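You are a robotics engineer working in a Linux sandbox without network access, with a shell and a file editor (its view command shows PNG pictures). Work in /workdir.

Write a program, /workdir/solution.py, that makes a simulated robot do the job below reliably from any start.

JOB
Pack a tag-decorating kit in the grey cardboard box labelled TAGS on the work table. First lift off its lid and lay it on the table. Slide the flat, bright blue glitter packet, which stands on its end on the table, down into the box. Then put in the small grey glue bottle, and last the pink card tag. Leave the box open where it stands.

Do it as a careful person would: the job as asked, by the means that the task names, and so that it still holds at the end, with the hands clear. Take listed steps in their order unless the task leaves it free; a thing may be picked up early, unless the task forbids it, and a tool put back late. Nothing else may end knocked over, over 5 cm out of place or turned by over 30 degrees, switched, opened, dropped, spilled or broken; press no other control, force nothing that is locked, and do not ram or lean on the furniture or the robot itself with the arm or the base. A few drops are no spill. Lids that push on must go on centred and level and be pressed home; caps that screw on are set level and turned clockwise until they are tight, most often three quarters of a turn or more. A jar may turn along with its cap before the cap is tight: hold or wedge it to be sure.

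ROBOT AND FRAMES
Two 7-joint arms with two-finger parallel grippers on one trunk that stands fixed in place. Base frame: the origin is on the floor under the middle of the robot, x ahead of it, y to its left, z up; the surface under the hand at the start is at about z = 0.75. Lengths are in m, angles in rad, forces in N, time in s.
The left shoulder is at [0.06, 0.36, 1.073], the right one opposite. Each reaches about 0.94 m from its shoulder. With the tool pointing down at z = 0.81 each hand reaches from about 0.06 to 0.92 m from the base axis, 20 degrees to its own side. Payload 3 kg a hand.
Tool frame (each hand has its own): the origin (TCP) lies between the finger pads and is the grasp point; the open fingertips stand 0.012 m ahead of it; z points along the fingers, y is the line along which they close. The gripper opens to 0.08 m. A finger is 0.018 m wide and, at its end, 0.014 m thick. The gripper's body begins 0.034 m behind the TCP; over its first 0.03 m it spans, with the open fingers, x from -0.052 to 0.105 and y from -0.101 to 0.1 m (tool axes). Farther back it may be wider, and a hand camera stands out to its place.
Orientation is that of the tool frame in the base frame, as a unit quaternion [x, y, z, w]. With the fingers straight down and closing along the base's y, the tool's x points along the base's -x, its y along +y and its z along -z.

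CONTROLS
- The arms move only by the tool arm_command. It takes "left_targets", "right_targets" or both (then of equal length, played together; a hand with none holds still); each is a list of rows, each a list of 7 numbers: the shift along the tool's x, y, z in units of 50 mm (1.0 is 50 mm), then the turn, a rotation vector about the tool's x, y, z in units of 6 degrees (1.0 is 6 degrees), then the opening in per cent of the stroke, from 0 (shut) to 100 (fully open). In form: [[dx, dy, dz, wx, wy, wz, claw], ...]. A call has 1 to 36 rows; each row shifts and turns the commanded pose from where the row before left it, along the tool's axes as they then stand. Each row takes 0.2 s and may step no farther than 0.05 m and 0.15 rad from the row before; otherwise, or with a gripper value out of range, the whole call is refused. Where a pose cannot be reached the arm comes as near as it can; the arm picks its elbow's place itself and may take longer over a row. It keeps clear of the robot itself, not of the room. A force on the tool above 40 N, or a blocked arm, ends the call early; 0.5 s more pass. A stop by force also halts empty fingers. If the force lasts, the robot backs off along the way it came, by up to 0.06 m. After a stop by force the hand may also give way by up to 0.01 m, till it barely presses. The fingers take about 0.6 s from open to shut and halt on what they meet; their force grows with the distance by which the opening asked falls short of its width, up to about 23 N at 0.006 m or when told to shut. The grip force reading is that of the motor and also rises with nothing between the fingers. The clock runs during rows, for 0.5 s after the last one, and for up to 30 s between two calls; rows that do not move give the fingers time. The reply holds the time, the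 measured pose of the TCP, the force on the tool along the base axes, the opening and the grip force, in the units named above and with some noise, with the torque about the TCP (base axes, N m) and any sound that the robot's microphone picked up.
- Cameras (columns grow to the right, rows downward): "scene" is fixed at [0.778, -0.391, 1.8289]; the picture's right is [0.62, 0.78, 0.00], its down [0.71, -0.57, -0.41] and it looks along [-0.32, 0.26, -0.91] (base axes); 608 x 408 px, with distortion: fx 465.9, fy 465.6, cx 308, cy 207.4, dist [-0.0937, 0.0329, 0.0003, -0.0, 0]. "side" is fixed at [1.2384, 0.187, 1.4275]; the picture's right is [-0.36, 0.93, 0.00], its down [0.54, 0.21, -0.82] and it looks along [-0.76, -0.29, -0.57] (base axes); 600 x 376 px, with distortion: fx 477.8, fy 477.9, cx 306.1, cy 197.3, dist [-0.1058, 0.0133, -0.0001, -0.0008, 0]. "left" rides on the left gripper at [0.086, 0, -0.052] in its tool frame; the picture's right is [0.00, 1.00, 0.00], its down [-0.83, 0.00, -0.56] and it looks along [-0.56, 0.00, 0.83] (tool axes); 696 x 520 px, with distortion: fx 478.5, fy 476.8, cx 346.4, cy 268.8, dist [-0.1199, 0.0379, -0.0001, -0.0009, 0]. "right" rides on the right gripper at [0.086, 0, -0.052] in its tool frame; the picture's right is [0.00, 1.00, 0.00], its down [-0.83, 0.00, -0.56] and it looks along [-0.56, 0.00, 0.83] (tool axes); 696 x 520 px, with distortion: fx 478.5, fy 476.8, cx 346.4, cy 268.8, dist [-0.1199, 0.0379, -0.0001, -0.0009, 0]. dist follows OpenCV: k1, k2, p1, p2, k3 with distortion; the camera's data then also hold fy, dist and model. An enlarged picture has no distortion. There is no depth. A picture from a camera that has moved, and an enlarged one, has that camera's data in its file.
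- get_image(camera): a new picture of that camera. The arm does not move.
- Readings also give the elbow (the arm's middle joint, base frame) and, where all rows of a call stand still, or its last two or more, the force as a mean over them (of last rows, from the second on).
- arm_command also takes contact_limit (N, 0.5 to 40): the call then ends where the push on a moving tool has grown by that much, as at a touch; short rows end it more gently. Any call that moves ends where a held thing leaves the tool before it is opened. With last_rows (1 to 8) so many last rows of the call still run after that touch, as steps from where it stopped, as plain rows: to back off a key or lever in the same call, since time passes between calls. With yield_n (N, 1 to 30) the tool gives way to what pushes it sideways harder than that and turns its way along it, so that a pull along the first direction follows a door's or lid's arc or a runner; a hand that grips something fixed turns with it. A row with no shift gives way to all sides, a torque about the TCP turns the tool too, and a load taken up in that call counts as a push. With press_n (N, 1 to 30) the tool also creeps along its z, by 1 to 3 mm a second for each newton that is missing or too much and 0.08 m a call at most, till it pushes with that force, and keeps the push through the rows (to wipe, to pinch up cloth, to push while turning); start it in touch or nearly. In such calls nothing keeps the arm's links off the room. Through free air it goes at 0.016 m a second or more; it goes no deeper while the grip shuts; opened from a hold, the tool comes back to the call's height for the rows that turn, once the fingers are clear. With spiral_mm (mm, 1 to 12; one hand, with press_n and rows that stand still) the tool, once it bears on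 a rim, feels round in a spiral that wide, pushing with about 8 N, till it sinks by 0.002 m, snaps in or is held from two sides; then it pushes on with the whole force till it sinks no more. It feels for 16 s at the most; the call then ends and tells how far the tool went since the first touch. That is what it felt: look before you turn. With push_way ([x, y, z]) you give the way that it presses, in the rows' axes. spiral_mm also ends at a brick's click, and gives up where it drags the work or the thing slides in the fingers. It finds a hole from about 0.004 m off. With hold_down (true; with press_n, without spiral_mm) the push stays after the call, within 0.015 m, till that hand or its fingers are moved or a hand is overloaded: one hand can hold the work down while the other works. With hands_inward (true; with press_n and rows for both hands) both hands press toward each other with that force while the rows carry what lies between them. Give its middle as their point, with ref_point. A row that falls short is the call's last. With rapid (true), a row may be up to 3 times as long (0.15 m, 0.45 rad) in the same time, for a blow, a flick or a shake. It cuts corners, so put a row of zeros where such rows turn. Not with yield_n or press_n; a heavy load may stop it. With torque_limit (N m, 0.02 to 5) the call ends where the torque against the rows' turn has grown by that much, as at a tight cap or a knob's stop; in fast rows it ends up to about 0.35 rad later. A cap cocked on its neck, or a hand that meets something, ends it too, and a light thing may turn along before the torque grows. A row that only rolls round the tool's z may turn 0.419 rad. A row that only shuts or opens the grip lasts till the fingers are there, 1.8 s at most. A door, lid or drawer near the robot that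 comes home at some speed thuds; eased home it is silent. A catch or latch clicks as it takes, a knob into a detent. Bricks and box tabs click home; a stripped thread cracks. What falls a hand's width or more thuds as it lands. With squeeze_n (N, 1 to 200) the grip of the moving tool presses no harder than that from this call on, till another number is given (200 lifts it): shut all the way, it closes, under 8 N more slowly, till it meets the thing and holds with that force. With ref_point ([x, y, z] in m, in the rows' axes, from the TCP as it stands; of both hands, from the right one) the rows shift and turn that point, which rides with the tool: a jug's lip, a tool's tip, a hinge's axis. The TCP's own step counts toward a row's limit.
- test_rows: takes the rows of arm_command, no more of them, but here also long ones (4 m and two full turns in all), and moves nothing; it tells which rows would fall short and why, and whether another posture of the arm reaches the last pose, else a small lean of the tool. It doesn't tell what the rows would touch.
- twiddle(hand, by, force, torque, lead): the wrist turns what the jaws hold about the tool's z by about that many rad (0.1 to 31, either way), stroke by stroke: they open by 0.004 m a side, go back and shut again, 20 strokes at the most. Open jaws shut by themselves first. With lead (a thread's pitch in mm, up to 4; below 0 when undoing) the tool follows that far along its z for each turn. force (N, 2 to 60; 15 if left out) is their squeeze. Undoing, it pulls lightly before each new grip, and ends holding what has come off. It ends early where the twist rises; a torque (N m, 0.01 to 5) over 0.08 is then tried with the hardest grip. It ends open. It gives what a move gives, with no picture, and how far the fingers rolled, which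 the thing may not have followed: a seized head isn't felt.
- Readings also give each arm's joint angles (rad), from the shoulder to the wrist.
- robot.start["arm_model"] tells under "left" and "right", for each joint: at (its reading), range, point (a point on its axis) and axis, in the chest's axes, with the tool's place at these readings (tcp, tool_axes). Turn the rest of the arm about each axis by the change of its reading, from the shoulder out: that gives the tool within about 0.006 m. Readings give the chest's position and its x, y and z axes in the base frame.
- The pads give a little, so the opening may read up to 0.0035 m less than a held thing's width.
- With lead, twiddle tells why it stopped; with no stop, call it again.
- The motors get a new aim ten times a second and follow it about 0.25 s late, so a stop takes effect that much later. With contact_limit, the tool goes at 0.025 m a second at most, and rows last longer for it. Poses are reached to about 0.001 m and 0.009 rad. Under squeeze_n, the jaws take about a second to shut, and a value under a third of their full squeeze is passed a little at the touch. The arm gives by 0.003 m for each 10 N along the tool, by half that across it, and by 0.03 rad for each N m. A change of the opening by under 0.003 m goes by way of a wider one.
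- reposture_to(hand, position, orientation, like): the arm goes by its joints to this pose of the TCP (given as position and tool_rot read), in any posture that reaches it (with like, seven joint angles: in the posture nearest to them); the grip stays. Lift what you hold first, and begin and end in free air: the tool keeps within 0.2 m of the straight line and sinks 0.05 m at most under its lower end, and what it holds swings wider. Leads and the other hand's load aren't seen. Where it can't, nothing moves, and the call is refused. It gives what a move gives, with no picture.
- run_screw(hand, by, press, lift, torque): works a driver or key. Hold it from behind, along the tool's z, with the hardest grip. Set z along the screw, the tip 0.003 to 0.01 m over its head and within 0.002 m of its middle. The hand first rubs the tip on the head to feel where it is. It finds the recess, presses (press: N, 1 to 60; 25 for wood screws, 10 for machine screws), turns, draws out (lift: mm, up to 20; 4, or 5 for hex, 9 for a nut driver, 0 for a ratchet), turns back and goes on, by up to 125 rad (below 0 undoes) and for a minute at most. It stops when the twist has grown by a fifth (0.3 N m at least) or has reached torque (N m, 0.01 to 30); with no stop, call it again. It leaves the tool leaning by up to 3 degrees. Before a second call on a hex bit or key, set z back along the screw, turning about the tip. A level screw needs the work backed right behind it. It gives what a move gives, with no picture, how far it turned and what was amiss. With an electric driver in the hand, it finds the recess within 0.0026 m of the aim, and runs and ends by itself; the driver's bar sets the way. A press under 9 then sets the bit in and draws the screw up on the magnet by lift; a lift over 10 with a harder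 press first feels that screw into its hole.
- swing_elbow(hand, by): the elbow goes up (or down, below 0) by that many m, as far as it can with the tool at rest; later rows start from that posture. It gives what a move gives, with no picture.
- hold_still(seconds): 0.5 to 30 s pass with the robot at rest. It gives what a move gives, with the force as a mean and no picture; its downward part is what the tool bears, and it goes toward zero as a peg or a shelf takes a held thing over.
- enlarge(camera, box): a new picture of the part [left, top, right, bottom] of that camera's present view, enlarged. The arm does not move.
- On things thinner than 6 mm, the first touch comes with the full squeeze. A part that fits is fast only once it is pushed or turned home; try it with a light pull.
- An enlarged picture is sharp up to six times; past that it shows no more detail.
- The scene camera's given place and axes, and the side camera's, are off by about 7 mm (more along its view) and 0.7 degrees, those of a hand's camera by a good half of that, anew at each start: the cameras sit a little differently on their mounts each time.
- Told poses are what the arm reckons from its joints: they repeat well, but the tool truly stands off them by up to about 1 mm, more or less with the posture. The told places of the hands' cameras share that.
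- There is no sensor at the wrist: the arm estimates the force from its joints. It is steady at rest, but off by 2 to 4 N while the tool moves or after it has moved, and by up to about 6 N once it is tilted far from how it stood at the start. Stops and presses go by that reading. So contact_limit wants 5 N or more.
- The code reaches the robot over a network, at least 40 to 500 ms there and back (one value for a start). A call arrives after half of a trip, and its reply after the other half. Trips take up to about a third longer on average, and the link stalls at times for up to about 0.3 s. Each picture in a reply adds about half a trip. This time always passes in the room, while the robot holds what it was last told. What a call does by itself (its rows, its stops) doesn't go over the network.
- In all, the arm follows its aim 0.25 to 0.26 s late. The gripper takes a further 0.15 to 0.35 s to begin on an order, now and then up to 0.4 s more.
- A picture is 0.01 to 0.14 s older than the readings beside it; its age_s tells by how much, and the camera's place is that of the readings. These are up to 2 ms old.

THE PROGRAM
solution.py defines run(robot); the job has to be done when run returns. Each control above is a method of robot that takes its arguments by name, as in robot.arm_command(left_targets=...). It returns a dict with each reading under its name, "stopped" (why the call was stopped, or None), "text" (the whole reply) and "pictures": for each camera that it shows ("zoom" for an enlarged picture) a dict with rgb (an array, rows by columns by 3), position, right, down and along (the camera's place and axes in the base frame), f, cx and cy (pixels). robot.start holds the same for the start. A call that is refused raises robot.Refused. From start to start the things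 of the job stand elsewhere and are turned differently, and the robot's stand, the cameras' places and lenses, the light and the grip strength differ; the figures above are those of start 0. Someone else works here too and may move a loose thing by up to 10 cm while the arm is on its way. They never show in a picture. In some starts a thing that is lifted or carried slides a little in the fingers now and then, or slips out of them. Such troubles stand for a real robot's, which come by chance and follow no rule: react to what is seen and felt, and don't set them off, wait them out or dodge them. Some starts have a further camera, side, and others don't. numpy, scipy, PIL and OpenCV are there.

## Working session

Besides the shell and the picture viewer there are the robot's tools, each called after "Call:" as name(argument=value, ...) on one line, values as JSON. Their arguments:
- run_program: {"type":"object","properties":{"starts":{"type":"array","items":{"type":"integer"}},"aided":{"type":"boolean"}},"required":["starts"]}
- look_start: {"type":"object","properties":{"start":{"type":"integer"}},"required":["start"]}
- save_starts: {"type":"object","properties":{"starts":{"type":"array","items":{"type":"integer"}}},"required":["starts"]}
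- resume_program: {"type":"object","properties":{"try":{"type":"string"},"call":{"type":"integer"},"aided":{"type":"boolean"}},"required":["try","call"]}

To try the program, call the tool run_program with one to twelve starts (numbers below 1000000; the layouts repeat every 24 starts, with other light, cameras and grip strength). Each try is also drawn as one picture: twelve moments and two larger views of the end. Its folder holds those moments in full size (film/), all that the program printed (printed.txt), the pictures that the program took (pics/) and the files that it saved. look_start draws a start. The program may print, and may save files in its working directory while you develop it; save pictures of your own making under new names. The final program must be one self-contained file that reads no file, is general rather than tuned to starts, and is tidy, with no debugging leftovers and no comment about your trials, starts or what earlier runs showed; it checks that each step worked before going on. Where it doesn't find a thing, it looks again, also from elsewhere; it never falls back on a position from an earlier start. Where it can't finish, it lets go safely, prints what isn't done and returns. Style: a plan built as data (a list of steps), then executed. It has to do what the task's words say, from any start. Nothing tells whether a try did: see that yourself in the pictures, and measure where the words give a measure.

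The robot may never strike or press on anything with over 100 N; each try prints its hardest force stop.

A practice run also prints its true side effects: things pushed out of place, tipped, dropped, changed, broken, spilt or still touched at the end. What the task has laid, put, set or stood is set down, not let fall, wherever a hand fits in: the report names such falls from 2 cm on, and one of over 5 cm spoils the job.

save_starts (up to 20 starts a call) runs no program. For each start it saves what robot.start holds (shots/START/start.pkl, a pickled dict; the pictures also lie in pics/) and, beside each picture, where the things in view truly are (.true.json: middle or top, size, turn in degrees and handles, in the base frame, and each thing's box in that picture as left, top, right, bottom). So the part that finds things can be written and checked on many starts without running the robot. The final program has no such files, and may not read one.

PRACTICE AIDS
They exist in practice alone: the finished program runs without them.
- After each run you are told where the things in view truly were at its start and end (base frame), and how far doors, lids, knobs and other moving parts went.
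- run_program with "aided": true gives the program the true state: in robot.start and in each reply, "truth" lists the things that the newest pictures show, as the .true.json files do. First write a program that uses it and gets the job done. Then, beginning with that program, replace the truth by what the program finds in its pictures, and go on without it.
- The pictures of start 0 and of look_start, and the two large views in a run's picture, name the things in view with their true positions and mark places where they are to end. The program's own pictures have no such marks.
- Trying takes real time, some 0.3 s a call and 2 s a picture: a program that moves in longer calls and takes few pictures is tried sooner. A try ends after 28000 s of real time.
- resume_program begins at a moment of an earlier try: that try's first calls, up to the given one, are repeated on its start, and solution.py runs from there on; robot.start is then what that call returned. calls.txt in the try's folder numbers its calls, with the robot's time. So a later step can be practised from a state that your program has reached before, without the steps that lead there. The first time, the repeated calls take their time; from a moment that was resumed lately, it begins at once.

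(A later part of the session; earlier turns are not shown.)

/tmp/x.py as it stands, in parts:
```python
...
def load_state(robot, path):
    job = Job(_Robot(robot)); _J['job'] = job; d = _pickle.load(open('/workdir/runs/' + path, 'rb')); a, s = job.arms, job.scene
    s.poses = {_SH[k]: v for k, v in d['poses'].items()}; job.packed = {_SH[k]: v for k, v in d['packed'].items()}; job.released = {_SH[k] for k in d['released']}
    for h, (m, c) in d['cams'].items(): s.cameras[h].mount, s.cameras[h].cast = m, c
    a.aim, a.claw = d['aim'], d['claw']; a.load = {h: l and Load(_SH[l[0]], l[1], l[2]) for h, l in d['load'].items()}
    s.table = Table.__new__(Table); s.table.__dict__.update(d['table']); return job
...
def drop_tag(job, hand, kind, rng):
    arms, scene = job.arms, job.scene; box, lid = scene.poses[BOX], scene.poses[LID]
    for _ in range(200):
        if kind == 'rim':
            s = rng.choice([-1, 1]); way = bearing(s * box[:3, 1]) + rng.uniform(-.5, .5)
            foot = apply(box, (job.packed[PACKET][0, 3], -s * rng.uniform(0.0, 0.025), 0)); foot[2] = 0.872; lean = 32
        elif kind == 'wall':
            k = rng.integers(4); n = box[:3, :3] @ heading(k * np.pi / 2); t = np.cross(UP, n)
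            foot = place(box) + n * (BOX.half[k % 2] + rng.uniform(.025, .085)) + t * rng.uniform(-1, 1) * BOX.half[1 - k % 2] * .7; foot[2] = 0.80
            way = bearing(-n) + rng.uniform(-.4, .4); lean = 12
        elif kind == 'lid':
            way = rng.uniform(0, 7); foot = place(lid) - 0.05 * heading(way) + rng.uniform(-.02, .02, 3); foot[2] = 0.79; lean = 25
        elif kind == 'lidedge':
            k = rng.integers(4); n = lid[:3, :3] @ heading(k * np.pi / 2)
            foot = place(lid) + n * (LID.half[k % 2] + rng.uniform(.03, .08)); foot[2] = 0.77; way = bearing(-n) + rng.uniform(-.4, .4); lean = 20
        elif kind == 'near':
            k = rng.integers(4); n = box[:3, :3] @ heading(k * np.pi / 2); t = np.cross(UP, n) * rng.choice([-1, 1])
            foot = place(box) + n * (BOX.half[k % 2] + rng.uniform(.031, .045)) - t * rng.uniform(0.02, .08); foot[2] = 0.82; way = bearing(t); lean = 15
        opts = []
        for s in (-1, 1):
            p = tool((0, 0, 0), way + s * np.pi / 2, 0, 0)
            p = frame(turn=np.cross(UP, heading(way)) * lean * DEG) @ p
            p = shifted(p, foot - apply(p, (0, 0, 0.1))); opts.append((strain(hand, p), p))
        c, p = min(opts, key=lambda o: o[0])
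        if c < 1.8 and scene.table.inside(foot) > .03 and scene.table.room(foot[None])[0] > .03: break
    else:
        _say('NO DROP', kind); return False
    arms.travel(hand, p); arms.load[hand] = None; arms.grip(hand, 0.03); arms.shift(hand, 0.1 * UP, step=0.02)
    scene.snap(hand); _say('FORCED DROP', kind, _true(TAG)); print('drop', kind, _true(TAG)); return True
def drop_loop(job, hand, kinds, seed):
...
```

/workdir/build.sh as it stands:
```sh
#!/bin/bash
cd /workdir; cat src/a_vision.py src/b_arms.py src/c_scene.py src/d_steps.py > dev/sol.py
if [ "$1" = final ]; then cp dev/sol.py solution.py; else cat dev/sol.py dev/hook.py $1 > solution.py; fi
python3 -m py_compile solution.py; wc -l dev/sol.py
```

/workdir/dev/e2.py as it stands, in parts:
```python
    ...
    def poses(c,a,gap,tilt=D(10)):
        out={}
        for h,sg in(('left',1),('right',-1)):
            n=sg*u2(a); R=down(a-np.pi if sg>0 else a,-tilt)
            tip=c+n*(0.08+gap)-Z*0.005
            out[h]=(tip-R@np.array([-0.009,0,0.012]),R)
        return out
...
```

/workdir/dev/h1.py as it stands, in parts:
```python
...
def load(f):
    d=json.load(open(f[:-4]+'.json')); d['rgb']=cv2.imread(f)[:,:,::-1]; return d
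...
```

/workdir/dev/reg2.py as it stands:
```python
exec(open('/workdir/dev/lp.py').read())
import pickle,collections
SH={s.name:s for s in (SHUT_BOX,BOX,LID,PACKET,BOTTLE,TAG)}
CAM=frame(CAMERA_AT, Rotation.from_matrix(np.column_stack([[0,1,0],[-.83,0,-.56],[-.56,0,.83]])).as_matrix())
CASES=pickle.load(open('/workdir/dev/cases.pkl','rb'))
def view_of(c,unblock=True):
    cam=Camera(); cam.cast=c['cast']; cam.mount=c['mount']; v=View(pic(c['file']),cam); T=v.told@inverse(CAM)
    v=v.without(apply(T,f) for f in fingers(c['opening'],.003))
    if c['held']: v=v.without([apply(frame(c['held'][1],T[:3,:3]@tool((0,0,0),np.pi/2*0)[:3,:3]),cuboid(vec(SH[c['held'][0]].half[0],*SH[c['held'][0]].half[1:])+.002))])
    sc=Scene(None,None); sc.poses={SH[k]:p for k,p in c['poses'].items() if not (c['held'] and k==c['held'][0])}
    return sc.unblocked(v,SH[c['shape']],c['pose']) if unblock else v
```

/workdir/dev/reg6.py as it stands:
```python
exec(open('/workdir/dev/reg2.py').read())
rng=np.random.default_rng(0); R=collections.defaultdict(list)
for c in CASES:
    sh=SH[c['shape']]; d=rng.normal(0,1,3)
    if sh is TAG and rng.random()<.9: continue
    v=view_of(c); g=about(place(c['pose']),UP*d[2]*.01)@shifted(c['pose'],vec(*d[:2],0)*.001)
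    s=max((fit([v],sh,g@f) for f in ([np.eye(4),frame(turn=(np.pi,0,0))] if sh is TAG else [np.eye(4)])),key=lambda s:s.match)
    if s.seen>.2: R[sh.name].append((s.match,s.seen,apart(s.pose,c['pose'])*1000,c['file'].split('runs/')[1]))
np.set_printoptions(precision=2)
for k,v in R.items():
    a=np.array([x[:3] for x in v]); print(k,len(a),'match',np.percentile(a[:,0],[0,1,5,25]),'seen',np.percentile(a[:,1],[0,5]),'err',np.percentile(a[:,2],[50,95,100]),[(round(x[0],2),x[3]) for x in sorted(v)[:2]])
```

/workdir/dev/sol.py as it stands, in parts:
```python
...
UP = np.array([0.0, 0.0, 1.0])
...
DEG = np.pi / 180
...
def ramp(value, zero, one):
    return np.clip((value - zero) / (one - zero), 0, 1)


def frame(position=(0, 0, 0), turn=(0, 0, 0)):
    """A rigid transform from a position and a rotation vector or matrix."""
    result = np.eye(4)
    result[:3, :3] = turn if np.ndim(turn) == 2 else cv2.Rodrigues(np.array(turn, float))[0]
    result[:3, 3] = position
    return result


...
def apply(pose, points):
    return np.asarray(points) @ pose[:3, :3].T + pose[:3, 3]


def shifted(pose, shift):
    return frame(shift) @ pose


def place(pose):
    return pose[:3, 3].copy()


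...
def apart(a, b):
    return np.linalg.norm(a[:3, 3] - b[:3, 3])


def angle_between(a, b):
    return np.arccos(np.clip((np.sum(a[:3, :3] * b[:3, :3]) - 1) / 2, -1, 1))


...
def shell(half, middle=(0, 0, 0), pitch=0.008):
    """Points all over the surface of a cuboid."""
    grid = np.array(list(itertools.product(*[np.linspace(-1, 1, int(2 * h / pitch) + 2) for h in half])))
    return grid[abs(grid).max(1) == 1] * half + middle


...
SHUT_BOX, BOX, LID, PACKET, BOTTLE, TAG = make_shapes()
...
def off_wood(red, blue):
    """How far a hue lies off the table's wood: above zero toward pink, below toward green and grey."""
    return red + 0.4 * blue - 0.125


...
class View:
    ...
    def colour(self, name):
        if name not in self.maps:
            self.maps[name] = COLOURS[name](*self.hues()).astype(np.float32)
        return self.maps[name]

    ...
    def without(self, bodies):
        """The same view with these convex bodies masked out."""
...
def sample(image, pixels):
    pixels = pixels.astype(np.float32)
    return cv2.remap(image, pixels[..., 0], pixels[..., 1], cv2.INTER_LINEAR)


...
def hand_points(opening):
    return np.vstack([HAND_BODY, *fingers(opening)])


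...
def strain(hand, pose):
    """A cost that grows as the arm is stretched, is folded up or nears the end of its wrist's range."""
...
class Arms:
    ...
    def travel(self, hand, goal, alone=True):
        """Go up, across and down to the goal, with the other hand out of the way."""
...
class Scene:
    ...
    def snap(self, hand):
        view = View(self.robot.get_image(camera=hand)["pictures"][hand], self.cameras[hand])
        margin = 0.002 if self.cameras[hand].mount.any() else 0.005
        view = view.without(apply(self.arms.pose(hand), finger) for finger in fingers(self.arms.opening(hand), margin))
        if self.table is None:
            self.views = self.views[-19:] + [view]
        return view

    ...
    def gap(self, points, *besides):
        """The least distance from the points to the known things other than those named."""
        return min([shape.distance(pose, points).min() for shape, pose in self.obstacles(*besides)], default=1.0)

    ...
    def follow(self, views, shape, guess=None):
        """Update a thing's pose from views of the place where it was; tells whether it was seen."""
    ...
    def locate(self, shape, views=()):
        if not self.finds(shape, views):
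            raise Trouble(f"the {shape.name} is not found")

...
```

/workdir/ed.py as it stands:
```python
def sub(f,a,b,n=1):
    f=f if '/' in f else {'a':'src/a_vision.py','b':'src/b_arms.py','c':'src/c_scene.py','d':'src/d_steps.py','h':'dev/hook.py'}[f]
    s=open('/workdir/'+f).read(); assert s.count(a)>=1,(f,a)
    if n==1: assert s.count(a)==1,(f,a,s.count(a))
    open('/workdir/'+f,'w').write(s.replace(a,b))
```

```bash
cd /workdir && python3 - <<'E'
from ed import sub
sub('a','''    "dull": lambda red, blue, light: ramp(off_wood(red, blue), -0.06, -0.11) * ramp(light, 5.05, 4.85),
''','''    "dull": lambda red, blue, light: ramp(off_wood(red, blue), -0.07, -0.11) * ramp(abs(light - 4.35), 0.7, 0.5),
''')
sub('a','''    if shape.colour in ("blue", "grey"):  # upright faces lose their hue as they mirror the table
        own = np.minimum(own + 0.5 * sample(view.colour("dull"), line), 1)
''','''    if shape.colour in FADED:
        own = np.minimum(own + 0.5 * sample(view.colour(FADED[shape.colour]), line), 1)
''')
sub('a','''                                      * ramp(red, 0.54, 0.46)),
}
''','''                                      * ramp(red, 0.54, 0.46)),
}
FADED = {"blue": "grey", "grey": "dull"}  # what a face turns to at a grazing view, where it mirrors the table
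''')
E
./build.sh; python3 dev/reg6.py
```

```text
1910 dev/sol.py
shut box 117 match [0.83 0.85 0.89 0.96] seen [0.38 0.49] err [0.35 1.28 1.95] [(np.float64(0.83), '028_start148/pics/048_right.png'), (np.float64(0.85), '033_start166/pics/048_right.png')]
glitter packet 153 match [0.81 0.83 0.93 1.  ] seen [0.94 1.  ] err [0.05 0.11 2.37] [(np.float64(0.81), '032_start155/pics/075_right.png'), (np.float64(0.81), '032_start155/pics/037_right.png')]
glue bottle 172 match [0.62 0.63 0.67 0.96] seen [0.5  0.78] err [0.07 0.61 3.22] [(np.float64(0.62), '033_start164/pics/127_right.png'), (np.float64(0.62), '033_start164/pics/188_right.png')]
lid 40 match [0.97 0.98 1.   1.  ] seen [1. 1.] err [0.05 0.12 0.15] [(np.float64(0.97), '033_start162/pics/071_left.png'), (np.float64(0.99), '028_start148/pics/072_left.png')]
box 278 match [0.66 0.81 0.84 0.98] seen [0.46 0.67] err [0.05 0.25 1.55] [(np.float64(0.66), '027_start125/pics/135_right.png'), (np.float64(0.79), '027_start123/pics/220_right.png')]
card tag 38 match [0.99 0.99 1.   1.  ] seen [0.67 0.7 ] err [0.06 0.11 0.13] [(np.float64(0.99), '032_start157/pics/168_left.png'), (np.float64(1.0), '028_start147/pics/269_left.png')]
```

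```bash
cd /workdir && python3 - <<'E'
from ed import sub
sub('c','''    def recall(self, shape):
''','''    def stays(self, hand, shape):
        """Whether the thing is still in its place. If this can't be told from here, the hand looks and comes back."""
        before, station = self.poses[shape], self.arms.aim[hand]
        seen = self.follow([self.snap(hand)], shape)
        if not seen:
            self.locate(shape)
        if apart(before, self.poses[shape]) > 0.005 or angle_between(before, self.poses[shape]) > 5 * DEG:
            return False
        if not seen:
            self.arms.travel(hand, station)
        return True

    def recall(self, shape):
''')
sub('d','''        if not scene.follow([scene.snap(hand)], shape):
            scene.locate(shape)
        elif apart(before, scene.poses[shape]) < 0.005 and angle_between(before, scene.poses[shape]) < 5 * DEG:
            break
''','''        if scene.stays(hand, shape):
            break
''')
sub('d','''    if not scene.follow([scene.snap(hand)], TAG):
        return scene.locate(TAG)
    if apart(before, scene.poses[TAG]) > 0.005 or angle_between(before, scene.poses[TAG]) > 5 * DEG:
        return
''','''    if not scene.stays(hand, TAG):
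        return
''')
sub('d','''    load = arms.load[hand]
    for looks in range(6):''','''    load, relocated = arms.load[hand], False
    for looks in range(6):''')
sub('d','''        if not scene.follow([view.without([held])], BOX):
            scene.locate(BOX)
''','''        if not scene.follow([view.without([held])], BOX) and not relocated:
            scene.locate(BOX)
            relocated = True
''')
sub('d','''            scene.locate(BOX)
            continue
        mouth''','''            scene.locate(BOX)
        mouth''')
E
cat > dev/t_x.py <<'E'

def run(robot):
    job = load_state(robot, '035_start160/state_074.pkl')
    drop_loop(job, 'right', ['rim', 'wall', 'lid', 'near', 'lidedge'], 2)
E
cat dev/state.py dev/tagdrop.py dev/t_x.py > /tmp/x.py; ./build.sh /tmp/x.py
```

```text
1918 dev/sol.py
```

Call:
resume_program(try="035_start160", call=199, aided=true)

```text
start 160: the program crashed; ended at 512 s after 34 calls; force stops 0; side effects: grey box is still touched; tag pink is still touched; picture: runs/039_start160/film.png
truly, at the start (base frame, m): grey tag box lid middle [0.533, -0.196, 0.882], turned 47.0 degrees; work table top [0.83, 0.0, 0.75], turned -90.0 degrees; blue glitter pack middle [0.476, -0.373, 0.806], turned 90.0 degrees; small glue bottle middle [0.652, 0.157, 0.792], turned 147.0 degrees; pink card tag middle [0.659, 0.347, 0.75], turned -17.0 degrees; grey tag box middle [0.533, -0.196, 0.82], turned 47.0 degrees; wooden paste brush middle [0.75, 0.21, 0.758], turned -88.0 degrees
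truly, at the end (base frame, m): grey tag box lid middle [0.507, 0.362, 0.761], turned 60.0 degrees; work table top [0.83, 0.0, 0.75], turned -90.0 degrees; blue glitter pack middle [0.544, -0.177, 0.81], turned 138.0 degrees; grey box top [0.531, -0.195, 0.754], turned 48.0 degrees; small glue bottle middle [0.496, -0.207, 0.796], turned 129.0 degrees; pink card tag middle [0.481, -0.163, 0.861], turned -122.0 degrees; grey tag box middle [0.531, -0.195, 0.82], turned 48.0 degrees; red flat brush middle [0.764, -0.01, 0.758], turned -86.0 degrees; green paint dish middle [0.85, -0.15, 0.762], turned -90.0 degrees; blue glued book block middle [0.553, 0.66, 0.786], turned 3.0 degrees; beige card tag middle [0.75, -0.44, 0.75], turned -90.0 degrees; rust glued book block middle [0.55, 0.66, 0.762], turned 0.0 degrees; cream cover board middle [0.852, -0.013, 0.754], turned -87.0 degrees; rubber stamp middle [0.705, 0.595, 0.789], turned -90.0 degrees
drop rim TRUE [ 540. -166.  883.] -142.0 tilt 19
  recovered 0 31 TRUE [ 531. -198.  996.] -180.0 tilt 90 lid TRUE [507. 362. 761.] 60.0 tilt 0
Traceback (most recent call last):
  File "solution.py", line 2097, in run
    drop_loop(job, 'right', ['rim', 'wall', 'lid', 'near', 'lidedge'], 2)
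    ~~~~~~~~~^^^^^^^^^^^^^^^^^^^^^^^^^^^^^^^^^^^^^^^^^^^^^^^^^^^^^^^^^^^^
  File "solution.py", line 2086, in drop_loop
    if not drop_tag(job, hand, kind, rng): continue
           ~~~~~~~~^^^^^^^^^^^^^^^^^^^^^^
  File "solution.py", line 2079, in drop_tag
    arms.travel(hand, p); arms.load[hand] = None; arms.grip(hand, 0.03); arms.shift(hand, 0.1 * UP, step=0.02)
    ~~~~~~~~~~~^^^^^^^^^
  File "solution.py", line 648, in travel
    self.move({hand: [goal]}, contact_limit=12)
    ~~~~~~~~~^^^^^^^^^^^^^^^^^^^^^^^^^^^^^^^^^^
  File "solution.py", line 584, in move
    raise Trouble(stopped)
<run_path>.Trouble: stopped in row 2 (right hand): the force on the tool changed by as much as was asked; the commanded pose now lies on the row's line, as far along as the tool got
```

```bash
cd /workdir && python3 - <<'E'
from ed import sub
sub('dev/tagdrop.py','''p = shifted(p, foot - apply(p, (0, 0, 0.1))); opts.append((strain(hand, p), p))''','''p = shifted(p, foot - apply(p, (0, 0, 0.1)))
            bad = kind != 'rim' and scene.gap(np.vstack([apply(shifted(p, UP * h), np.vstack([hand_points(0.03), apply(frame((0, 0, .05)), shell(TAG.half))])) for h in (0, .03, .06, .1)]), TAG) < 0.006
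            opts.append((strain(hand, p) + 9 * bad, p))''')
E
cat > dev/t_x.py <<'E'

def run(robot):
    job = load_state(robot, '035_start160/state_074.pkl')
    drop_loop(job, 'right', ['wall', 'lid', 'near', 'lidedge', 'wall'], 2)
E
cat dev/state.py dev/tagdrop.py dev/t_x.py > /tmp/x.py; ./build.sh /tmp/x.py
```

```text
1918 dev/sol.py
```

Call:
resume_program(try="035_start160", call=199, aided=true)

```text
start 160: the program ran to its end; ended at 1096 s after 296 calls; force stops 0; side effects: none; picture: runs/040_start160/film.png
truly, at the start (base frame, m): grey tag box lid middle [0.533, -0.196, 0.882], turned 47.0 degrees; work table top [0.83, 0.0, 0.75], turned -90.0 degrees; blue glitter pack middle [0.476, -0.373, 0.806], turned 90.0 degrees; small glue bottle middle [0.652, 0.157, 0.792], turned 147.0 degrees; pink card tag middle [0.659, 0.347, 0.75], turned -17.0 degrees; grey tag box middle [0.533, -0.196, 0.82], turned 47.0 degrees; wooden paste brush middle [0.75, 0.21, 0.758], turned -88.0 degrees
truly, at the end (base frame, m): grey tag box lid middle [0.59, 0.278, 0.761], turned 60.0 degrees; work table top [0.83, 0.0, 0.75], turned -90.0 degrees; blue glitter pack middle [0.546, -0.18, 0.81], turned 138.0 degrees; grey box top [0.532, -0.197, 0.754], turned 48.0 degrees; small glue bottle middle [0.497, -0.209, 0.796], turned 128.0 degrees; pink card tag middle [0.607, 0.248, 0.772], turned -72.0 degrees; grey tag box middle [0.532, -0.197, 0.82], turned 48.0 degrees; green paint dish middle [0.85, -0.15, 0.762], turned -90.0 degrees; red flat brush middle [0.764, -0.01, 0.758], turned -86.0 degrees; beige card tag middle [0.75, -0.44, 0.75], turned -90.0 degrees; blue glued book block middle [0.553, 0.66, 0.786], turned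 3.0 degrees; black glass paperweight middle [0.91, -0.334, 0.787], turned -90.0 degrees; rust glued book block middle [0.55, 0.66, 0.762], turned 0.0 degrees; cream cover board middle [0.852, -0.013, 0.754], turned -87.0 degrees; teal card tag middle [0.858, -0.442, 0.75], turned -87.0 degrees; rubber stamp middle [0.705, 0.595, 0.789], turned -90.0 degrees
truly, parts that move: punch lever turns from 0 (shut) to 13 (open) degrees: -0 at the start, -0 to -0 on the way, -0 at the end; rust orange flap turns from 0 (shut) to 180 (open) degrees: 0 at the start, 0 to 0 on the way, 0 at the end; pink and orange flap turns from 0 (shut) to 180 (open) degrees: 0 at the start, 0 to 0 on the way, 0 at the end; left table drawer slides from 0 (shut) to 320 (open) mm: 0 at the start, 0 to 0 on the way, 0 at the end; punch pin slides from 0 (shut) to 9 (open) mm: 0 at the start, 0 to 0 on the way, 0 at the end
drop wall TRUE [ 631. -226.  750.] -133.0 tilt 0
  recovered 0 165 TRUE [ 531. -198.  989.] -180.0 tilt 90 lid TRUE [507. 362. 761.] 60.0 tilt 0
drop lid TRUE [525. 331. 772.] -72.0 tilt 0
Trouble: the card tag is not found
Trouble: the card tag is not found
Trouble: the card tag is not found
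  LOST 2 296 TRUE [607. 248. 772.] -72.0 tilt 0 lid TRUE [590. 278. 761.] 60.0 tilt 0
```

```bash
cd /workdir && grep -E "next_stroke [lr]|choose_course \(|FORCED|follow card|TROUBLE|shove|follow lid" runs/040_start160/log.txt | cut -c1-190 | head -70
```

```text
[ 430.7 c5] FORCED DROP wall TRUE [ 631. -226.  750.] -133.0 tilt 0
[ 447.4 c14] follow card tag True m0.95 s0.89 [ 630.1 -226.2  750.4] x47.2 up-0.0 moved 1.4 TRUE [ 631. -226.  750.] -133.0 tilt 0
[ 447.4 c15] < choose_course ('right', 0.1) cpu 1.1
[ 447.4 c15] < next_stroke right op 0.016 shift [ 20. -35.   0.] turn 0 cpu 0.3
[ 460.9 c18] follow card tag True m1.00 s0.55 [ 631.2 -227.5  750.4] x47.4 up-0.0 moved 1.7 TRUE [ 631. -226.  750.] -133.0 tilt 0
[ 469.9 c23] follow card tag True m1.00 s1.00 [ 651.2 -259.   750.4] x47.2 up-0.0 moved 1.4 TRUE [ 651. -259.  750.] -133.0 tilt 0
[ 469.9 c23] < next_stroke right op 0.016 shift [ -60. -104.    0.] turn 0 cpu 0.5
[ 483.1 c26] follow card tag True m1.00 s0.86 [ 649.6 -258.9  750.4] x47.4 up-0.0 moved 1.6 TRUE [ 651. -259.  750.] -133.0 tilt 0
[ 495.4 c31] follow card tag True m1.00 s1.00 [ 597.4 -349.6  750.4] x46.9 up-0.0 moved 9.9 TRUE [ 599. -349.  750.] -134.0 tilt 0
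[ 495.4 c31] < next_stroke right op 0.016 shift [-20. -35.   0.] turn 0 cpu 0.5
[ 504.8 c34] follow card tag True m0.99 s0.76 [ 597.2 -349.3  750.4] x46.9 up-0.0 moved 0.4 TRUE [ 599. -349.  750.] -134.0 tilt 0
[ 513.5 c39] follow card tag True m1.00 s1.00 [ 580.6 -378.5  750.4] x46.5 up-0.0 moved 4.4 TRUE [ 582. -378.  750.] -134.0 tilt 0
[ 513.5 c39] < next_stroke right op 0.016 shift [ -0. -15.   0.] turn 0 cpu 0.4
[ 522.8 c42] follow card tag True m1.00 s0.75 [ 580.3 -378.   750.4] x46.6 up-0.0 moved 0.5 TRUE [ 582. -378.  750.] -134.0 tilt 0
[ 530.4 c47] follow card tag True m1.00 s1.00 [ 581.9 -391.1  750.4] x46.4 up-0.0 moved 0.4 TRUE [ 583. -391.  750.] -134.0 tilt 0
[ 530.4 c47] < next_stroke right op 0.016 shift [ -8. -13.   0.] turn 0 cpu 0.5
[ 539.8 c50] follow card tag True m1.00 s0.74 [ 581.5 -390.8  750.4] x46.5 up-0.0 moved 0.4 TRUE [ 583. -391.  750.] -134.0 tilt 0
[ 547.4 c55] follow card tag True m1.00 s1.00 [ 575.5 -403.5  750.4] x46.2 up-0.0 moved 0.2 TRUE [ 577. -403.  750.] -134.0 tilt 0
[ 547.4 c55] < next_stroke right op 0.016 shift [-13.  -8.   0.] turn 0 cpu 0.5
[ 556.9 c58] follow card tag True m1.00 s0.74 [ 575.4 -403.4  750.4] x46.3 up-0.0 moved 0.1 TRUE [ 577. -403.  750.] -134.0 tilt 0
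[ 564.6 c63] follow card tag True m1.00 s1.00 [ 565.9 -409.4  750.4] x46.3 up-0.0 moved 0.1 TRUE [ 567. -409.  750.] -134.0 tilt 0
[ 564.6 c63] < next_stroke right op 0.068 shift [35. 20.  0.] turn -36 cpu 0.3
[ 575.2 c66] follow card tag True m1.00 s0.88 [ 566.1 -410.3  750.4] x46.5 up-0.0 moved 0.9 TRUE [ 567. -409.  750.] -134.0 tilt 0
[ 585.4 c71] follow card tag True m1.00 s1.00 [ 601.8 -392.   750.4] x10.6 up-0.0 moved 0.9 TRUE [ 603. -391.  750.] -170.0 tilt 0
[ 585.4 c71] < next_stroke right op 0.068 shift [ 8. 13.  0.] turn 0 cpu 0.4
[ 594.8 c74] follow card tag True m1.00 s0.90 [ 601.  -391.9  750.4] x10.8 up-0.0 moved 0.7 TRUE [ 603. -391.  750.] -170.0 tilt 0
[ 602.4 c79] follow card tag True m1.00 s1.00 [ 609.8 -381.3  750.4] x10.5 up-0.0 moved 0.8 TRUE [ 611. -381.  750.] -170.0 tilt 0
[ 602.4 c79] < next_stroke right op 0.068 shift [ 0. 15.  0.] turn 0 cpu 0.4
[ 611.8 c82] follow card tag True m1.00 s0.89 [ 609.1 -381.3  750.4] x10.7 up-0.0 moved 0.7 TRUE [ 611. -381.  750.] -170.0 tilt 0
[ 619.7 c87] follow card tag True m1.00 s1.00 [ 611.2 -368.5  750.4] x10.4 up-0.0 moved 0.9 TRUE [ 613. -368.  750.] -170.0 tilt 0
[ 619.7 c87] < next_stroke right op 0.016 shift [ 60. 104.   0.] turn 0 cpu 0.4
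[ 629.6 c90] follow card tag True m1.00 s0.80 [ 610.7 -368.2  750.4] x10.5 up-0.0 moved 0.5 TRUE [ 613. -368.  750.] -170.0 tilt 0
[ 641.9 c95] follow card tag True m1.00 s1.00 [ 665.5 -280.5  750.4] x10.1 up-0.0 moved 17.2 TRUE [ 667. -280.  750.] -170.0 tilt 0
[ 641.9 c95] < next_stroke right op 0.0 shift [21. 77.  0.] turn 0 cpu 0.4
[ 655.6 c98] follow card tag True m1.00 s0.89 [ 666.9 -280.6  750.4] x10.4 up-0.0 moved 1.5 TRUE [ 667. -280.  750.] -170.0 tilt 0
[ 666.1 c103] follow card tag True m1.00 s1.00 [ 687.  -207.8  750.4] x9.4 up-0.0 moved 3.6 TRUE [ 688. -208.  750.] -171.0 tilt 0
[ 666.1 c103] < next_stroke right op 0.0 shift [-21.  77.   0.] turn 0 cpu 0.5
[ 678.6 c106] follow card tag True m1.00 s0.89 [ 685.9 -209.   750.4] x9.1 up-0.0 moved 1.6 TRUE [ 688. -208.  750.] -171.0 tilt 0
[ 689.3 c111] follow card tag True m1.00 s1.00 [ 666.9 -135.6  750.4] x8.8 up-0.0 moved 2.4 TRUE [ 668. -135.  750.] -172.0 tilt 0
[ 689.3 c111] < next_stroke left op 0.0 shift [-31. 116.   0.] turn 0 cpu 0.4
[ 707.2 c115] follow card tag True m1.00 s0.81 [ 666.5 -135.2  750.4] x8.2 up-0.0 moved 0.5 TRUE [ 668. -135.  750.] -172.0 tilt 0
[ 719.3 c120] follow card tag True m1.00 s1.00 [637.7 -21.4 750.4] x8.1 up-0.0 moved 1.2 TRUE [639. -21. 750.] -172.0 tilt 0
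[ 719.3 c120] < next_stroke right op 0.068 shift [-104.   60.    0.] turn 82 cpu 0.3
[ 736.8 c124] follow card tag True m1.00 s0.90 [637.  -21.2 750.4] x8.8 up-0.0 moved 0.8 TRUE [639. -21. 750.] -172.0 tilt 0
[ 752.3 c130] follow card tag True m1.00 s1.00 [537.3  41.  750.4] x86.5 up-0.0 moved 3.5 TRUE [538.  42. 750.] -94.0 tilt 0
[ 752.3 c130] < next_stroke right op 0.068 shift [-57.  57.   0.] turn 0 cpu 0.4
[ 761.6 c133] follow card tag True m1.00 s0.89 [537.1  40.5 750.4] x86.5 up-0.0 moved 0.6 TRUE [538.  42. 750.] -94.0 tilt 0
[ 772.4 c138] follow card tag True m1.00 s1.00 [483.   95.5 750.4] x86.5 up-0.0 moved 0.3 TRUE [484.  96. 750.] -94.0 tilt 0
[ 772.4 c138] < next_stroke left op 0.016 shift [-54.   4.   0.] turn 0 cpu 0.4
[ 789.5 c142] follow card tag True m1.00 s0.80 [483.2  95.1 750.4] x86.0 up-0.0 moved 0.5 TRUE [484.  96. 750.] -94.0 tilt 0
[ 798.9 c147] follow card tag True m1.00 s1.00 [433.1  98.3 750.4] x86.1 up-0.0 moved 2.4 TRUE [434.  99. 750.] -94.0 tilt 0
[ 812.2 c152] follow card tag True m1.00 s0.89 [433.8  98.1 750.4] x86.7 up-0.0 moved 0.8 TRUE [434.  99. 750.] -94.0 tilt 0
[ 860.0 c171] FORCED DROP lid TRUE [525. 331. 772.] -72.0 tilt 0
[ 876.6 c180] follow card tag True m1.00 s1.00 [523.  330.3 772.4] x107.6 up0.0 moved 2.3 TRUE [525. 331. 772.] -72.0 tilt 0
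[ 880.7 c182] < choose_course ('right', 0.1) cpu 1.2
[ 880.7 c182] < next_stroke left op 0.016 shift [ 85. -85.   0.] turn 0 cpu 0.3
[ 890.0 c185] follow card tag True m1.00 s0.73 [524.2 329.8 772.4] x107.6 up0.0 moved 1.3 TRUE [525. 331. 772.] -72.0 tilt 0
[ 902.2 c190] follow card tag False m0.00 s1.00 [607.7 246.1 750.4] x107.8 up0.0 moved 0.0 TRUE [607. 248. 772.] -72.0 tilt 0
[ 906.6 c192] follow card tag False m0.46 s1.00 [607.7 246.1 750.4] x107.8 up0.0 moved 0.0 TRUE [607. 248. 772.] -72.0 tilt 0
[ 911.5 c194] follow card tag False m0.45 s1.00 [607.7 246.1 750.4] x107.8 up0.0 moved 0.0 TRUE [607. 248. 772.] -72.0 tilt 0
[ 927.7 c203] follow card tag False m0.06 s1.00 [610.4 241.2 750.4] x107.5 up0.0 moved 0.0 TRUE [607. 248. 772.] -72.0 tilt 0
[ 932.5 c205] follow card tag False m0.46 s1.00 [610.4 241.2 750.4] x107.5 up0.0 moved 0.0 TRUE [607. 248. 772.] -72.0 tilt 0
[ 952.2 c217] follow card tag False m0.03 s1.00 [607.7 267.9 750.4] x109.1 up0.0 moved 0.0 TRUE [607. 248. 772.] -72.0 tilt 0
[ 957.0 c219] follow card tag False m0.01 s1.00 [607.7 267.9 750.4] x109.1 up0.0 moved 0.0 TRUE [607. 248. 772.] -72.0 tilt 0
[ 972.3 c228] TROUBLE the card tag is not found
[ 988.5 c237] follow card tag False m0.07 s1.00 [610.3 241.4 750.4] x107.4 up0.0 moved 0.0 TRUE [607. 248. 772.] -72.0 tilt 0
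[ 993.3 c239] follow card tag False m0.46 s1.00 [610.3 241.4 750.4] x107.4 up0.0 moved 0.0 TRUE [607. 248. 772.] -72.0 tilt 0
[1014.7 c251] follow card tag False m0.21 s1.00 [609.1 234.3 750.4] x106.8 up0.0 moved 0.0 TRUE [607. 248. 772.] -72.0 tilt 0
[1019.6 c253] follow card tag False m0.03 s1.00 [609.1 234.3 750.4] x106.8 up0.0 moved 0.0 TRUE [607. 248. 772.] -72.0 tilt 0
[1035.2 c262] TROUBLE the card tag is not found
```

```bash
cd /workdir && ./build.sh && rm -rf runs/00* runs/01*
```

```text
1918 dev/sol.py
```

Call:
run_program(starts=[176,177,178,179,180,181,182,183,199], aided=false)

```text
start 176: the program ran to its end; ended at 365 s after 147 calls; force stops 0; side effects: none; picture: runs/041_start176/film.png
truly, at the start (base frame, m): grey tag box lid middle [0.671, 0.011, 0.882], turned 106.0 degrees; work table top [0.88, -0.05, 0.75], turned -90.0 degrees; blue glitter pack middle [0.506, -0.596, 0.806], turned 102.0 degrees; small glue bottle middle [0.515, 0.046, 0.792], turned -5.0 degrees; pink card tag middle [0.6, 0.227, 0.75], turned 130.0 degrees; grey tag box middle [0.671, 0.011, 0.82], turned 106.0 degrees; wooden paste brush middle [0.8, 0.16, 0.758], turned -88.0 degrees
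truly, at the end (base frame, m): grey tag box lid middle [0.576, -0.301, 0.761], turned 105.0 degrees; work table top [0.88, -0.05, 0.75], turned -90.0 degrees; blue glitter pack middle [0.666, 0.029, 0.81], turned -163.0 degrees; grey box top [0.672, 0.01, 0.754], turned 106.0 degrees; small glue bottle middle [0.664, -0.027, 0.796], turned -26.0 degrees; pink card tag middle [0.703, -0.021, 0.801], turned 107.0 degrees; blue glued book block middle [0.603, 0.61, 0.786], turned 3.0 degrees; rust glued book block middle [0.6, 0.61, 0.762], turned 0.0 degrees; teal painted board middle [0.6, -0.71, 0.751], turned -86.0 degrees
truly, parts that move: pink and orange flap turns from 0 (shut) to 180 (open) degrees: 0 at the start, 0 to 0 on the way, 0 at the end; punch lever turns from 0 (shut) to 13 (open) degrees: -0 at the start, -0 to -0 on the way, -0 at the end; rust orange flap turns from 0 (shut) to 180 (open) degrees: 0 at the start, 0 to 0 on the way, 0 at the end; red orange flap turns from 0 (shut) to 180 (open) degrees: 0 at the start, 0 to 0 on the way, 0 at the end; green fold-out flap turns from 0 (shut) to 180 (open) degrees: 0 at the start, 0 to 0 on the way, 0 at the end
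5 done;  calls 147 sim 364.7 real 319 MB 284

start 177: the program ran to its end; ended at 402 s after 162 calls; force stops 0; side effects: none; picture: runs/041_start177/film.png
truly, at the start (base frame, m): grey tag box lid middle [0.477, -0.242, 0.882], turned 155.0 degrees; work table top [0.78, -0.05, 0.75], turned -90.0 degrees; blue glitter pack middle [0.471, -0.415, 0.806], turned -13.0 degrees; small glue bottle middle [0.375, 0.258, 0.792], turned 25.0 degrees; pink card tag middle [0.413, 0.076, 0.75], turned 115.0 degrees; grey tag box middle [0.477, -0.242, 0.82], turned 155.0 degrees
truly, at the end (base frame, m): grey tag box lid middle [0.538, 0.222, 0.761], turned 165.0 degrees; work table top [0.78, -0.05, 0.75], turned -90.0 degrees; blue glitter pack middle [0.46, -0.232, 0.81], turned 65.0 degrees; small glue bottle middle [0.517, -0.24, 0.796], turned 55.0 degrees; pink card tag middle [0.51, -0.253, 0.803], turned -25.0 degrees; blue glued book block middle [0.503, 0.61, 0.786], turned 3.0 degrees; punch lever middle [0.736, -0.65, 0.844], turned to -0.0 degrees (shut 0.0, open 13.0); rust glued book block middle [0.5, 0.61, 0.762], turned 0.0 degrees; rubber stamp middle [0.655, 0.545, 0.789], turned -90.0 degrees; teal painted board middle [0.5, -0.71, 0.751], turned -86.0 degrees; index card middle [0.635, 0.65, 0.75], turned -90.0 degrees
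truly, parts that move: punch lever turns from 0 (shut) to 13 (open) degrees: -0 at the start, -0 to -0 on the way, -0 at the end; punch pin slides from 0 (shut) to 9 (open) mm: 0 at the start, 0 to 0 on the way, 0 at the end; left table drawer slides from 0 (shut) to 320 (open) mm: 0 at the start, 0 to 0 on the way, 0 at the end
5 done;  calls 162 sim 402.0 real 358 MB 284

start 178: the program ran to its end; ended at 368 s after 164 calls; force stops 0; side effects: none; picture: runs/041_start178/film.png
truly, at the start (base frame, m): grey tag box lid middle [0.478, -0.109, 0.882], turned -126.0 degrees; work table top [0.78, -0.05, 0.75], turned -90.0 degrees; blue glitter pack middle [0.594, -0.376, 0.806], turned 179.0 degrees; small glue bottle middle [0.596, 0.107, 0.792], turned -103.0 degrees; pink card tag middle [0.458, 0.14, 0.75], turned -28.0 degrees; grey tag box middle [0.478, -0.109, 0.82], turned -126.0 degrees; wooden paste brush middle [0.7, 0.16, 0.758], turned -88.0 degrees
truly, at the end (base frame, m): grey tag box lid middle [0.52, 0.3, 0.761], turned -120.0 degrees; work table top [0.78, -0.05, 0.75], turned -90.0 degrees; blue glitter pack middle [0.493, -0.09, 0.81], turned -36.0 degrees; grey box top [0.48, -0.107, 0.754], turned -126.0 degrees; small glue bottle middle [0.474, -0.144, 0.796], turned -113.0 degrees; pink card tag middle [0.441, -0.124, 0.801], turned -126.0 degrees; blue glued book block middle [0.503, 0.61, 0.786], turned 3.0 degrees; punch lever middle [0.736, -0.65, 0.844], turned to -0.0 degrees (shut 0.0, open 13.0); rust glued book block middle [0.5, 0.61, 0.762], turned 0.0 degrees; rubber stamp middle [0.655, 0.545, 0.789], turned -90.0 degrees; teal painted board middle [0.5, -0.71, 0.751], turned -86.0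 degrees; index card middle [0.635, 0.65, 0.75], turned -90.0 degrees
truly, parts that move: punch lever turns from 0 (shut) to 13 (open) degrees: -0 at the start, -0 to -0 on the way, -0 at the end; wide green page turns from 156 (shut) to 15 (open) degrees: 15 at the start, 15 to 15 on the way, 15 at the end; journal front cover turns from 90 (shut) to 0 (open) degrees: 88.7 at the start, 88.7 to 88.7 on the way, 88.7 at the end; punch pin slides from 0 (shut) to 9 (open) mm: 0 at the start, 0 to 0 on the way, 0 at the end; left table drawer slides from 0 (shut) to 320 (open) mm: 0 at the start, 0 to 0 on the way, 0 at the end
5 done;  calls 164 sim 367.9 real 338 MB 285

start 179: the program ran to its end; ended at 969 s after 365 calls; force stops 0; side effects: none; picture: runs/041_start179/film.png
truly, at the start (base frame, m): grey tag box lid middle [0.501, -0.313, 0.882], turned 42.0 degrees; work table top [0.83, -0.1, 0.75], turned -90.0 degrees; blue glitter pack middle [0.639, -0.291, 0.806], turned 7.0 degrees; small glue bottle middle [0.516, 0.227, 0.792], turned -74.0 degrees; pink card tag middle [0.609, 0.109, 0.75], turned 33.0 degrees; grey tag box middle [0.501, -0.313, 0.82], turned 42.0 degrees
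truly, at the end (base frame, m): grey tag box lid middle [0.532, -0.063, 0.761], turned 60.0 degrees; work table top [0.83, -0.1, 0.75], turned -90.0 degrees; blue glitter pack middle [0.517, -0.299, 0.81], turned 132.0 degrees; small glue bottle middle [0.466, -0.322, 0.796], turned 30.0 degrees; pink card tag middle [0.488, -0.353, 0.801], turned 42.0 degrees; blue glued book block middle [0.553, 0.56, 0.786], turned 3.0 degrees; rust glued book block middle [0.55, 0.56, 0.762], turned 0.0 degrees; punch lever middle [0.786, -0.7, 0.844], turned to -0.0 degrees (shut 0.0, open 13.0)
truly, parts that move: punch lever turns from 0 (shut) to 13 (open) degrees: -0 at the start, -0 to -0 on the way, -0 at the end; wide green page turns from 156 (shut) to 15 (open) degrees: 15 at the start, 15 to 15 on the way, 15 at the end; rust orange flap turns from 0 (shut) to 180 (open) degrees: 0 at the start, 0 to 0 on the way, 0 at the end; red orange flap turns from 0 (shut) to 180 (open) degrees: 0 at the start, 0 to 0 on the way, 0 at the end; dark page turns from 164 (shut) to 23 (open) degrees: 163.5 at the start, 163.5 to 163.5 on the way, 163.5 at the end; narrow green page turns from 159 (shut) to 18 (open) degrees: 159 at the start, 159 to 159 on the way, 159 at the end; indigo page turns from 167 (shut) to 27 (open) degrees: 167 at the start, 167 to 167 on the way, 167 at the end; back cover turns from 90 (shut) to 170 (open) degrees: 169.8 at the start, 169.8 to 169.8 on the way, 169.8 at the end
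5 done; Trouble: stopped in row 6 (right hand): the held thing left the tool; the commanded pose is now the measured o | Trouble: stopped in row 12 (right hand): the held thing left the tool; the commanded pose is now the measured  | Trouble: stopped in row 1 (left hand): the held thing left the tool; the commanded pose is now the measured on | Trouble: stopped in row 10 (right hand): the held thing left the tool; the commanded pose is now the measured  | Trouble: stopped in row 8 (right hand): the held thing left the tool; the commanded pose is now the measured o calls 365 sim 968.4 real 755 MB 284

start 180: the program ran to its end; ended at 371 s after 157 calls; force stops 0; side effects: none; picture: runs/041_start180/film.png
truly, at the start (base frame, m): grey tag box lid middle [0.578, -0.222, 0.882], turned 33.0 degrees; work table top [0.83, -0.1, 0.75], turned -90.0 degrees; blue glitter pack middle [0.553, -0.368, 0.806], turned -94.0 degrees; small glue bottle middle [0.457, 0.115, 0.792], turned -100.0 degrees; pink card tag middle [0.514, -0.084, 0.75], turned 171.0 degrees
truly, at the end (base frame, m): grey tag box lid middle [0.609, 0.24, 0.761], turned 0.0 degrees; work table top [0.83, -0.1, 0.75], turned -90.0 degrees; blue glitter pack middle [0.562, -0.234, 0.81], turned -57.0 degrees; small glue bottle middle [0.616, -0.218, 0.796], turned 2.0 degrees; pink card tag middle [0.596, -0.184, 0.802], turned 33.0 degrees; blue glued book block middle [0.553, 0.56, 0.786], turned 3.0 degrees; rust glued book block middle [0.55, 0.56, 0.762], turned 0.0 degrees; punch lever middle [0.786, -0.7, 0.844], turned to -0.0 degrees (shut 0.0, open 13.0); teal painted board middle [0.55, -0.76, 0.751], turned -86.0 degrees
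truly, parts that move: punch lever turns from 0 (shut) to 13 (open) degrees: -0 at the start, -0 to -0 on the way, -0 at the end; pink and orange flap turns from 0 (shut) to 180 (open) degrees: 0 at the start, 0 to 0 on the way, 0 at the end; rust orange flap turns from 0 (shut) to 180 (open) degrees: 0 at the start, 0 to 0 on the way, 0 at the end; red orange flap turns from 0 (shut) to 180 (open) degrees: 0 at the start, 0 to 0 on the way, 0 at the end; left table drawer slides from 0 (shut) to 320 (open) mm: 0 at the start, 0 to 0 on the way, 0 at the end
5 done;  calls 157 sim 370.5 real 327 MB 284

start 181: the program ran to its end; ended at 380 s after 166 calls; force stops 0; side effects: none; picture: runs/041_start181/film.png
truly, at the start (base frame, m): grey tag box lid middle [0.685, -0.374, 0.882], turned 112.0 degrees; work table top [0.88, -0.05, 0.75], turned -90.0 degrees; blue glitter pack middle [0.496, -0.487, 0.806], turned 21.0 degrees; small glue bottle middle [0.688, -0.054, 0.792], turned 148.0 degrees; pink card tag middle [0.722, 0.155, 0.75], turned 0.0 degrees; grey tag box middle [0.685, -0.374, 0.82], turned 112.0 degrees
truly, at the end (base frame, m): grey tag box lid middle [0.557, -0.04, 0.761], turned 90.0 degrees; work table top [0.88, -0.05, 0.75], turned -90.0 degrees; blue glitter pack middle [0.678, -0.355, 0.81], turned 21.0 degrees; small glue bottle middle [0.715, -0.397, 0.796], turned 139.0 degrees; pink card tag middle [0.701, -0.406, 0.803], turned -69.0 degrees; blue glued book block middle [0.603, 0.61, 0.786], turned 3.0 degrees; rust glued book block middle [0.6, 0.61, 0.762], turned 0.0 degrees; teal painted board middle [0.6, -0.71, 0.751], turned -86.0 degrees
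truly, parts that move: wide green page turns from 156 (shut) to 15 (open) degrees: 15 at the start, 15 to 15 on the way, 15 at the end; magenta doily page turns from 155 (shut) to 13 (open) degrees: 13.3 at the start, 13.3 to 13.3 on the way, 13.3 at the end; title page turns from 154 (shut) to 12 (open) degrees: 11.5 at the start, 11.5 to 11.5 on the way, 11.5 at the end; punch lever turns from 0 (shut) to 13 (open) degrees: -0 at the start, -0 to -0 on the way, -0 at the end; rust orange flap turns from 0 (shut) to 180 (open) degrees: 0 at the start, 0 to 0 on the way, 0 at the end; punch pin slides from 0 (shut) to 9 (open) mm: 0 at the start, 0 to 0 on the way, 0 at the end; pink and orange flap turns from 0 (shut) to 180 (open) degrees: 0 at the start, 0 to 0 on the way, 0 at the end; left table drawer slides from 0 (shut) to 320 (open) mm: 0 at the start, 0 to 0 on the way, 0 at the end
5 done;  calls 166 sim 379.6 real 344 MB 283

start 182: the program ran to its end; ended at 551 s after 230 calls; force stops 0; side effects: none; picture: runs/041_start182/film.png
truly, at the start (base frame, m): grey tag box lid middle [0.545, -0.052, 0.882], turned 166.0 degrees; work table top [0.83, -0.05, 0.75], turned -90.0 degrees; blue glitter pack middle [0.505, -0.185, 0.806], turned 139.0 degrees; small glue bottle middle [0.571, 0.271, 0.792], turned -43.0 degrees; pink card tag middle [0.477, 0.159, 0.75], turned 115.0 degrees; grey tag box middle [0.545, -0.052, 0.82], turned 166.0 degrees; red flat brush middle [0.764, -0.06, 0.758], turned -86.0 degrees
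truly, at the end (base frame, m): grey tag box lid middle [0.51, -0.36, 0.761], turned -120.0 degrees; work table top [0.83, -0.05, 0.75], turned -90.0 degrees; blue glitter pack middle [0.527, -0.048, 0.81], turned 76.0 degrees; small glue bottle middle [0.581, -0.044, 0.796], turned -131.0 degrees; pink card tag middle [0.58, -0.058, 0.803], turned -14.0 degrees; blue glued book block middle [0.553, 0.61, 0.786], turned 3.0 degrees; rust glued book block middle [0.55, 0.61, 0.762], turned 0.0 degrees; teal painted board middle [0.55, -0.71, 0.751], turned -86.0 degrees; punch lever middle [0.786, -0.65, 0.844], turned to -0.0 degrees (shut 0.0, open 13.0); rubber stamp middle [0.705, 0.545, 0.789], turned -90.0 degrees
truly, parts that move: punch lever turns from 0 (shut) to 13 (open) degrees: -0 at the start, -0 to -0 on the way, -0 at the end; punch pin slides from 0 (shut) to 9 (open) mm: 0 at the start, 0 to 0 on the way, 0 at the end; left table drawer slides from 0 (shut) to 320 (open) mm: 0 at the start, 0 to 0 on the way, 0 at the end
5 done; Trouble: stopped in row 5 (left hand): the held thing left the tool; the commanded pose is now the measured on | Trouble: stopped in row 11 (right hand): the held thing left the tool; the commanded pose is now the measured  calls 230 sim 550.7 real 451 MB 283

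start 183: the program ran to its end; ended at 379 s after 166 calls; force stops 0; side effects: none; picture: runs/041_start183/film.png
truly, at the start (base frame, m): grey tag box lid middle [0.535, -0.339, 0.882], turned 97.0 degrees; work table top [0.78, -0.1, 0.75], turned -90.0 degrees; blue glitter pack middle [0.414, -0.459, 0.806], turned -159.0 degrees; small glue bottle middle [0.521, -0.036, 0.792], turned 110.0 degrees; pink card tag middle [0.42, 0.249, 0.75], turned -180.0 degrees; grey tag box middle [0.535, -0.339, 0.82], turned 97.0 degrees
truly, at the end (base frame, m): grey tag box lid middle [0.56, 0.24, 0.761], turned 90.0 degrees; work table top [0.78, -0.1, 0.75], turned -90.0 degrees; blue glitter pack middle [0.533, -0.319, 0.81], turned -173.0 degrees; small glue bottle middle [0.558, -0.37, 0.796], turned 79.0 degrees; pink card tag middle [0.532, -0.377, 0.801], turned -78.0 degrees; blue glued book block middle [0.503, 0.56, 0.786], turned 3.0 degrees; rust glued book block middle [0.5, 0.56, 0.762], turned 0.0 degrees; punch lever middle [0.736, -0.7, 0.844], turned to -0.0 degrees (shut 0.0, open 13.0); rubber stamp middle [0.655, 0.495, 0.789], turned -90.0 degrees; index card middle [0.635, 0.6, 0.75], turned -90.0 degrees; grey tag box middle [0.536, -0.339, 0.82], turned 97.0 degrees; teal painted board middle [0.5, -0.76, 0.751], turned -86.0 degrees
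truly, parts that move: punch lever turns from 0 (shut) to 13 (open) degrees: -0 at the start, -0 to -0 on the way, -0 at the end; journal front cover turns from 90 (shut) to 0 (open) degrees: 88.7 at the start, 88.7 to 88.7 on the way, 88.7 at the end; left table drawer slides from 0 (shut) to 320 (open) mm: 0 at the start, 0 to 0 on the way, 0 at the end
5 done;  calls 166 sim 379.1 real 346 MB 284

start 199: the program ran to its end; ended at 356 s after 160 calls; force stops 0; side effects: none; picture: runs/041_start199/film.png
truly, at the start (base frame, m): grey tag box lid middle [0.577, -0.128, 0.882], turned 59.0 degrees; work table top [0.88, -0.05, 0.75], turned -90.0 degrees; blue glitter pack middle [0.71, -0.402, 0.806], turned -9.0 degrees; small glue bottle middle [0.589, 0.126, 0.792], turned -148.0 degrees; pink card tag middle [0.622, 0.258, 0.75], turned -142.0 degrees; grey tag box middle [0.577, -0.128, 0.82], turned 59.0 degrees; wooden paste brush middle [0.8, 0.16, 0.758], turned -88.0 degrees
truly, at the end (base frame, m): grey tag box lid middle [0.719, -0.104, 0.761], turned 90.0 degrees; work table top [0.88, -0.05, 0.75], turned -90.0 degrees; blue glitter pack middle [0.589, -0.113, 0.81], turned 149.0 degrees; small glue bottle middle [0.545, -0.148, 0.796], turned -154.0 degrees; pink card tag middle [0.576, -0.171, 0.801], turned -121.0 degrees; blue glued book block middle [0.603, 0.61, 0.786], turned 3.0 degrees; rust glued book block middle [0.6, 0.61, 0.762], turned 0.0 degrees; teal painted board middle [0.6, -0.71, 0.751], turned -86.0 degrees
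truly, parts that move: punch lever turns from 0 (shut) to 13 (open) degrees: -0 at the start, -0 to -0 on the way, -0 at the end; green fold-out flap turns from 0 (shut) to 180 (open) degrees: 0 at the start, 0 to 0 on the way, 0 at the end; red orange flap turns from 0 (shut) to 180 (open) degrees: 0 at the start, 0 to 0 on the way, 0 at the end; pink and orange flap turns from 0 (shut) to 180 (open) degrees: 0 at the start, 0 to 0 on the way, 0 at the end; rust orange flap turns from 0 (shut) to 180 (open) degrees: 0 at the start, 0 to 0 on the way, 0 at the end; punch pin slides from 0 (shut) to 9 (open) mm: 0 at the start, 0 to 0 on the way, 0 at the end; left table drawer slides from 0 (shut) to 320 (open) mm: 0 at the start, 0 to 0 on the way, 0 at the end
5 done;  calls 160 sim 355.9 real 320 MB 284
```

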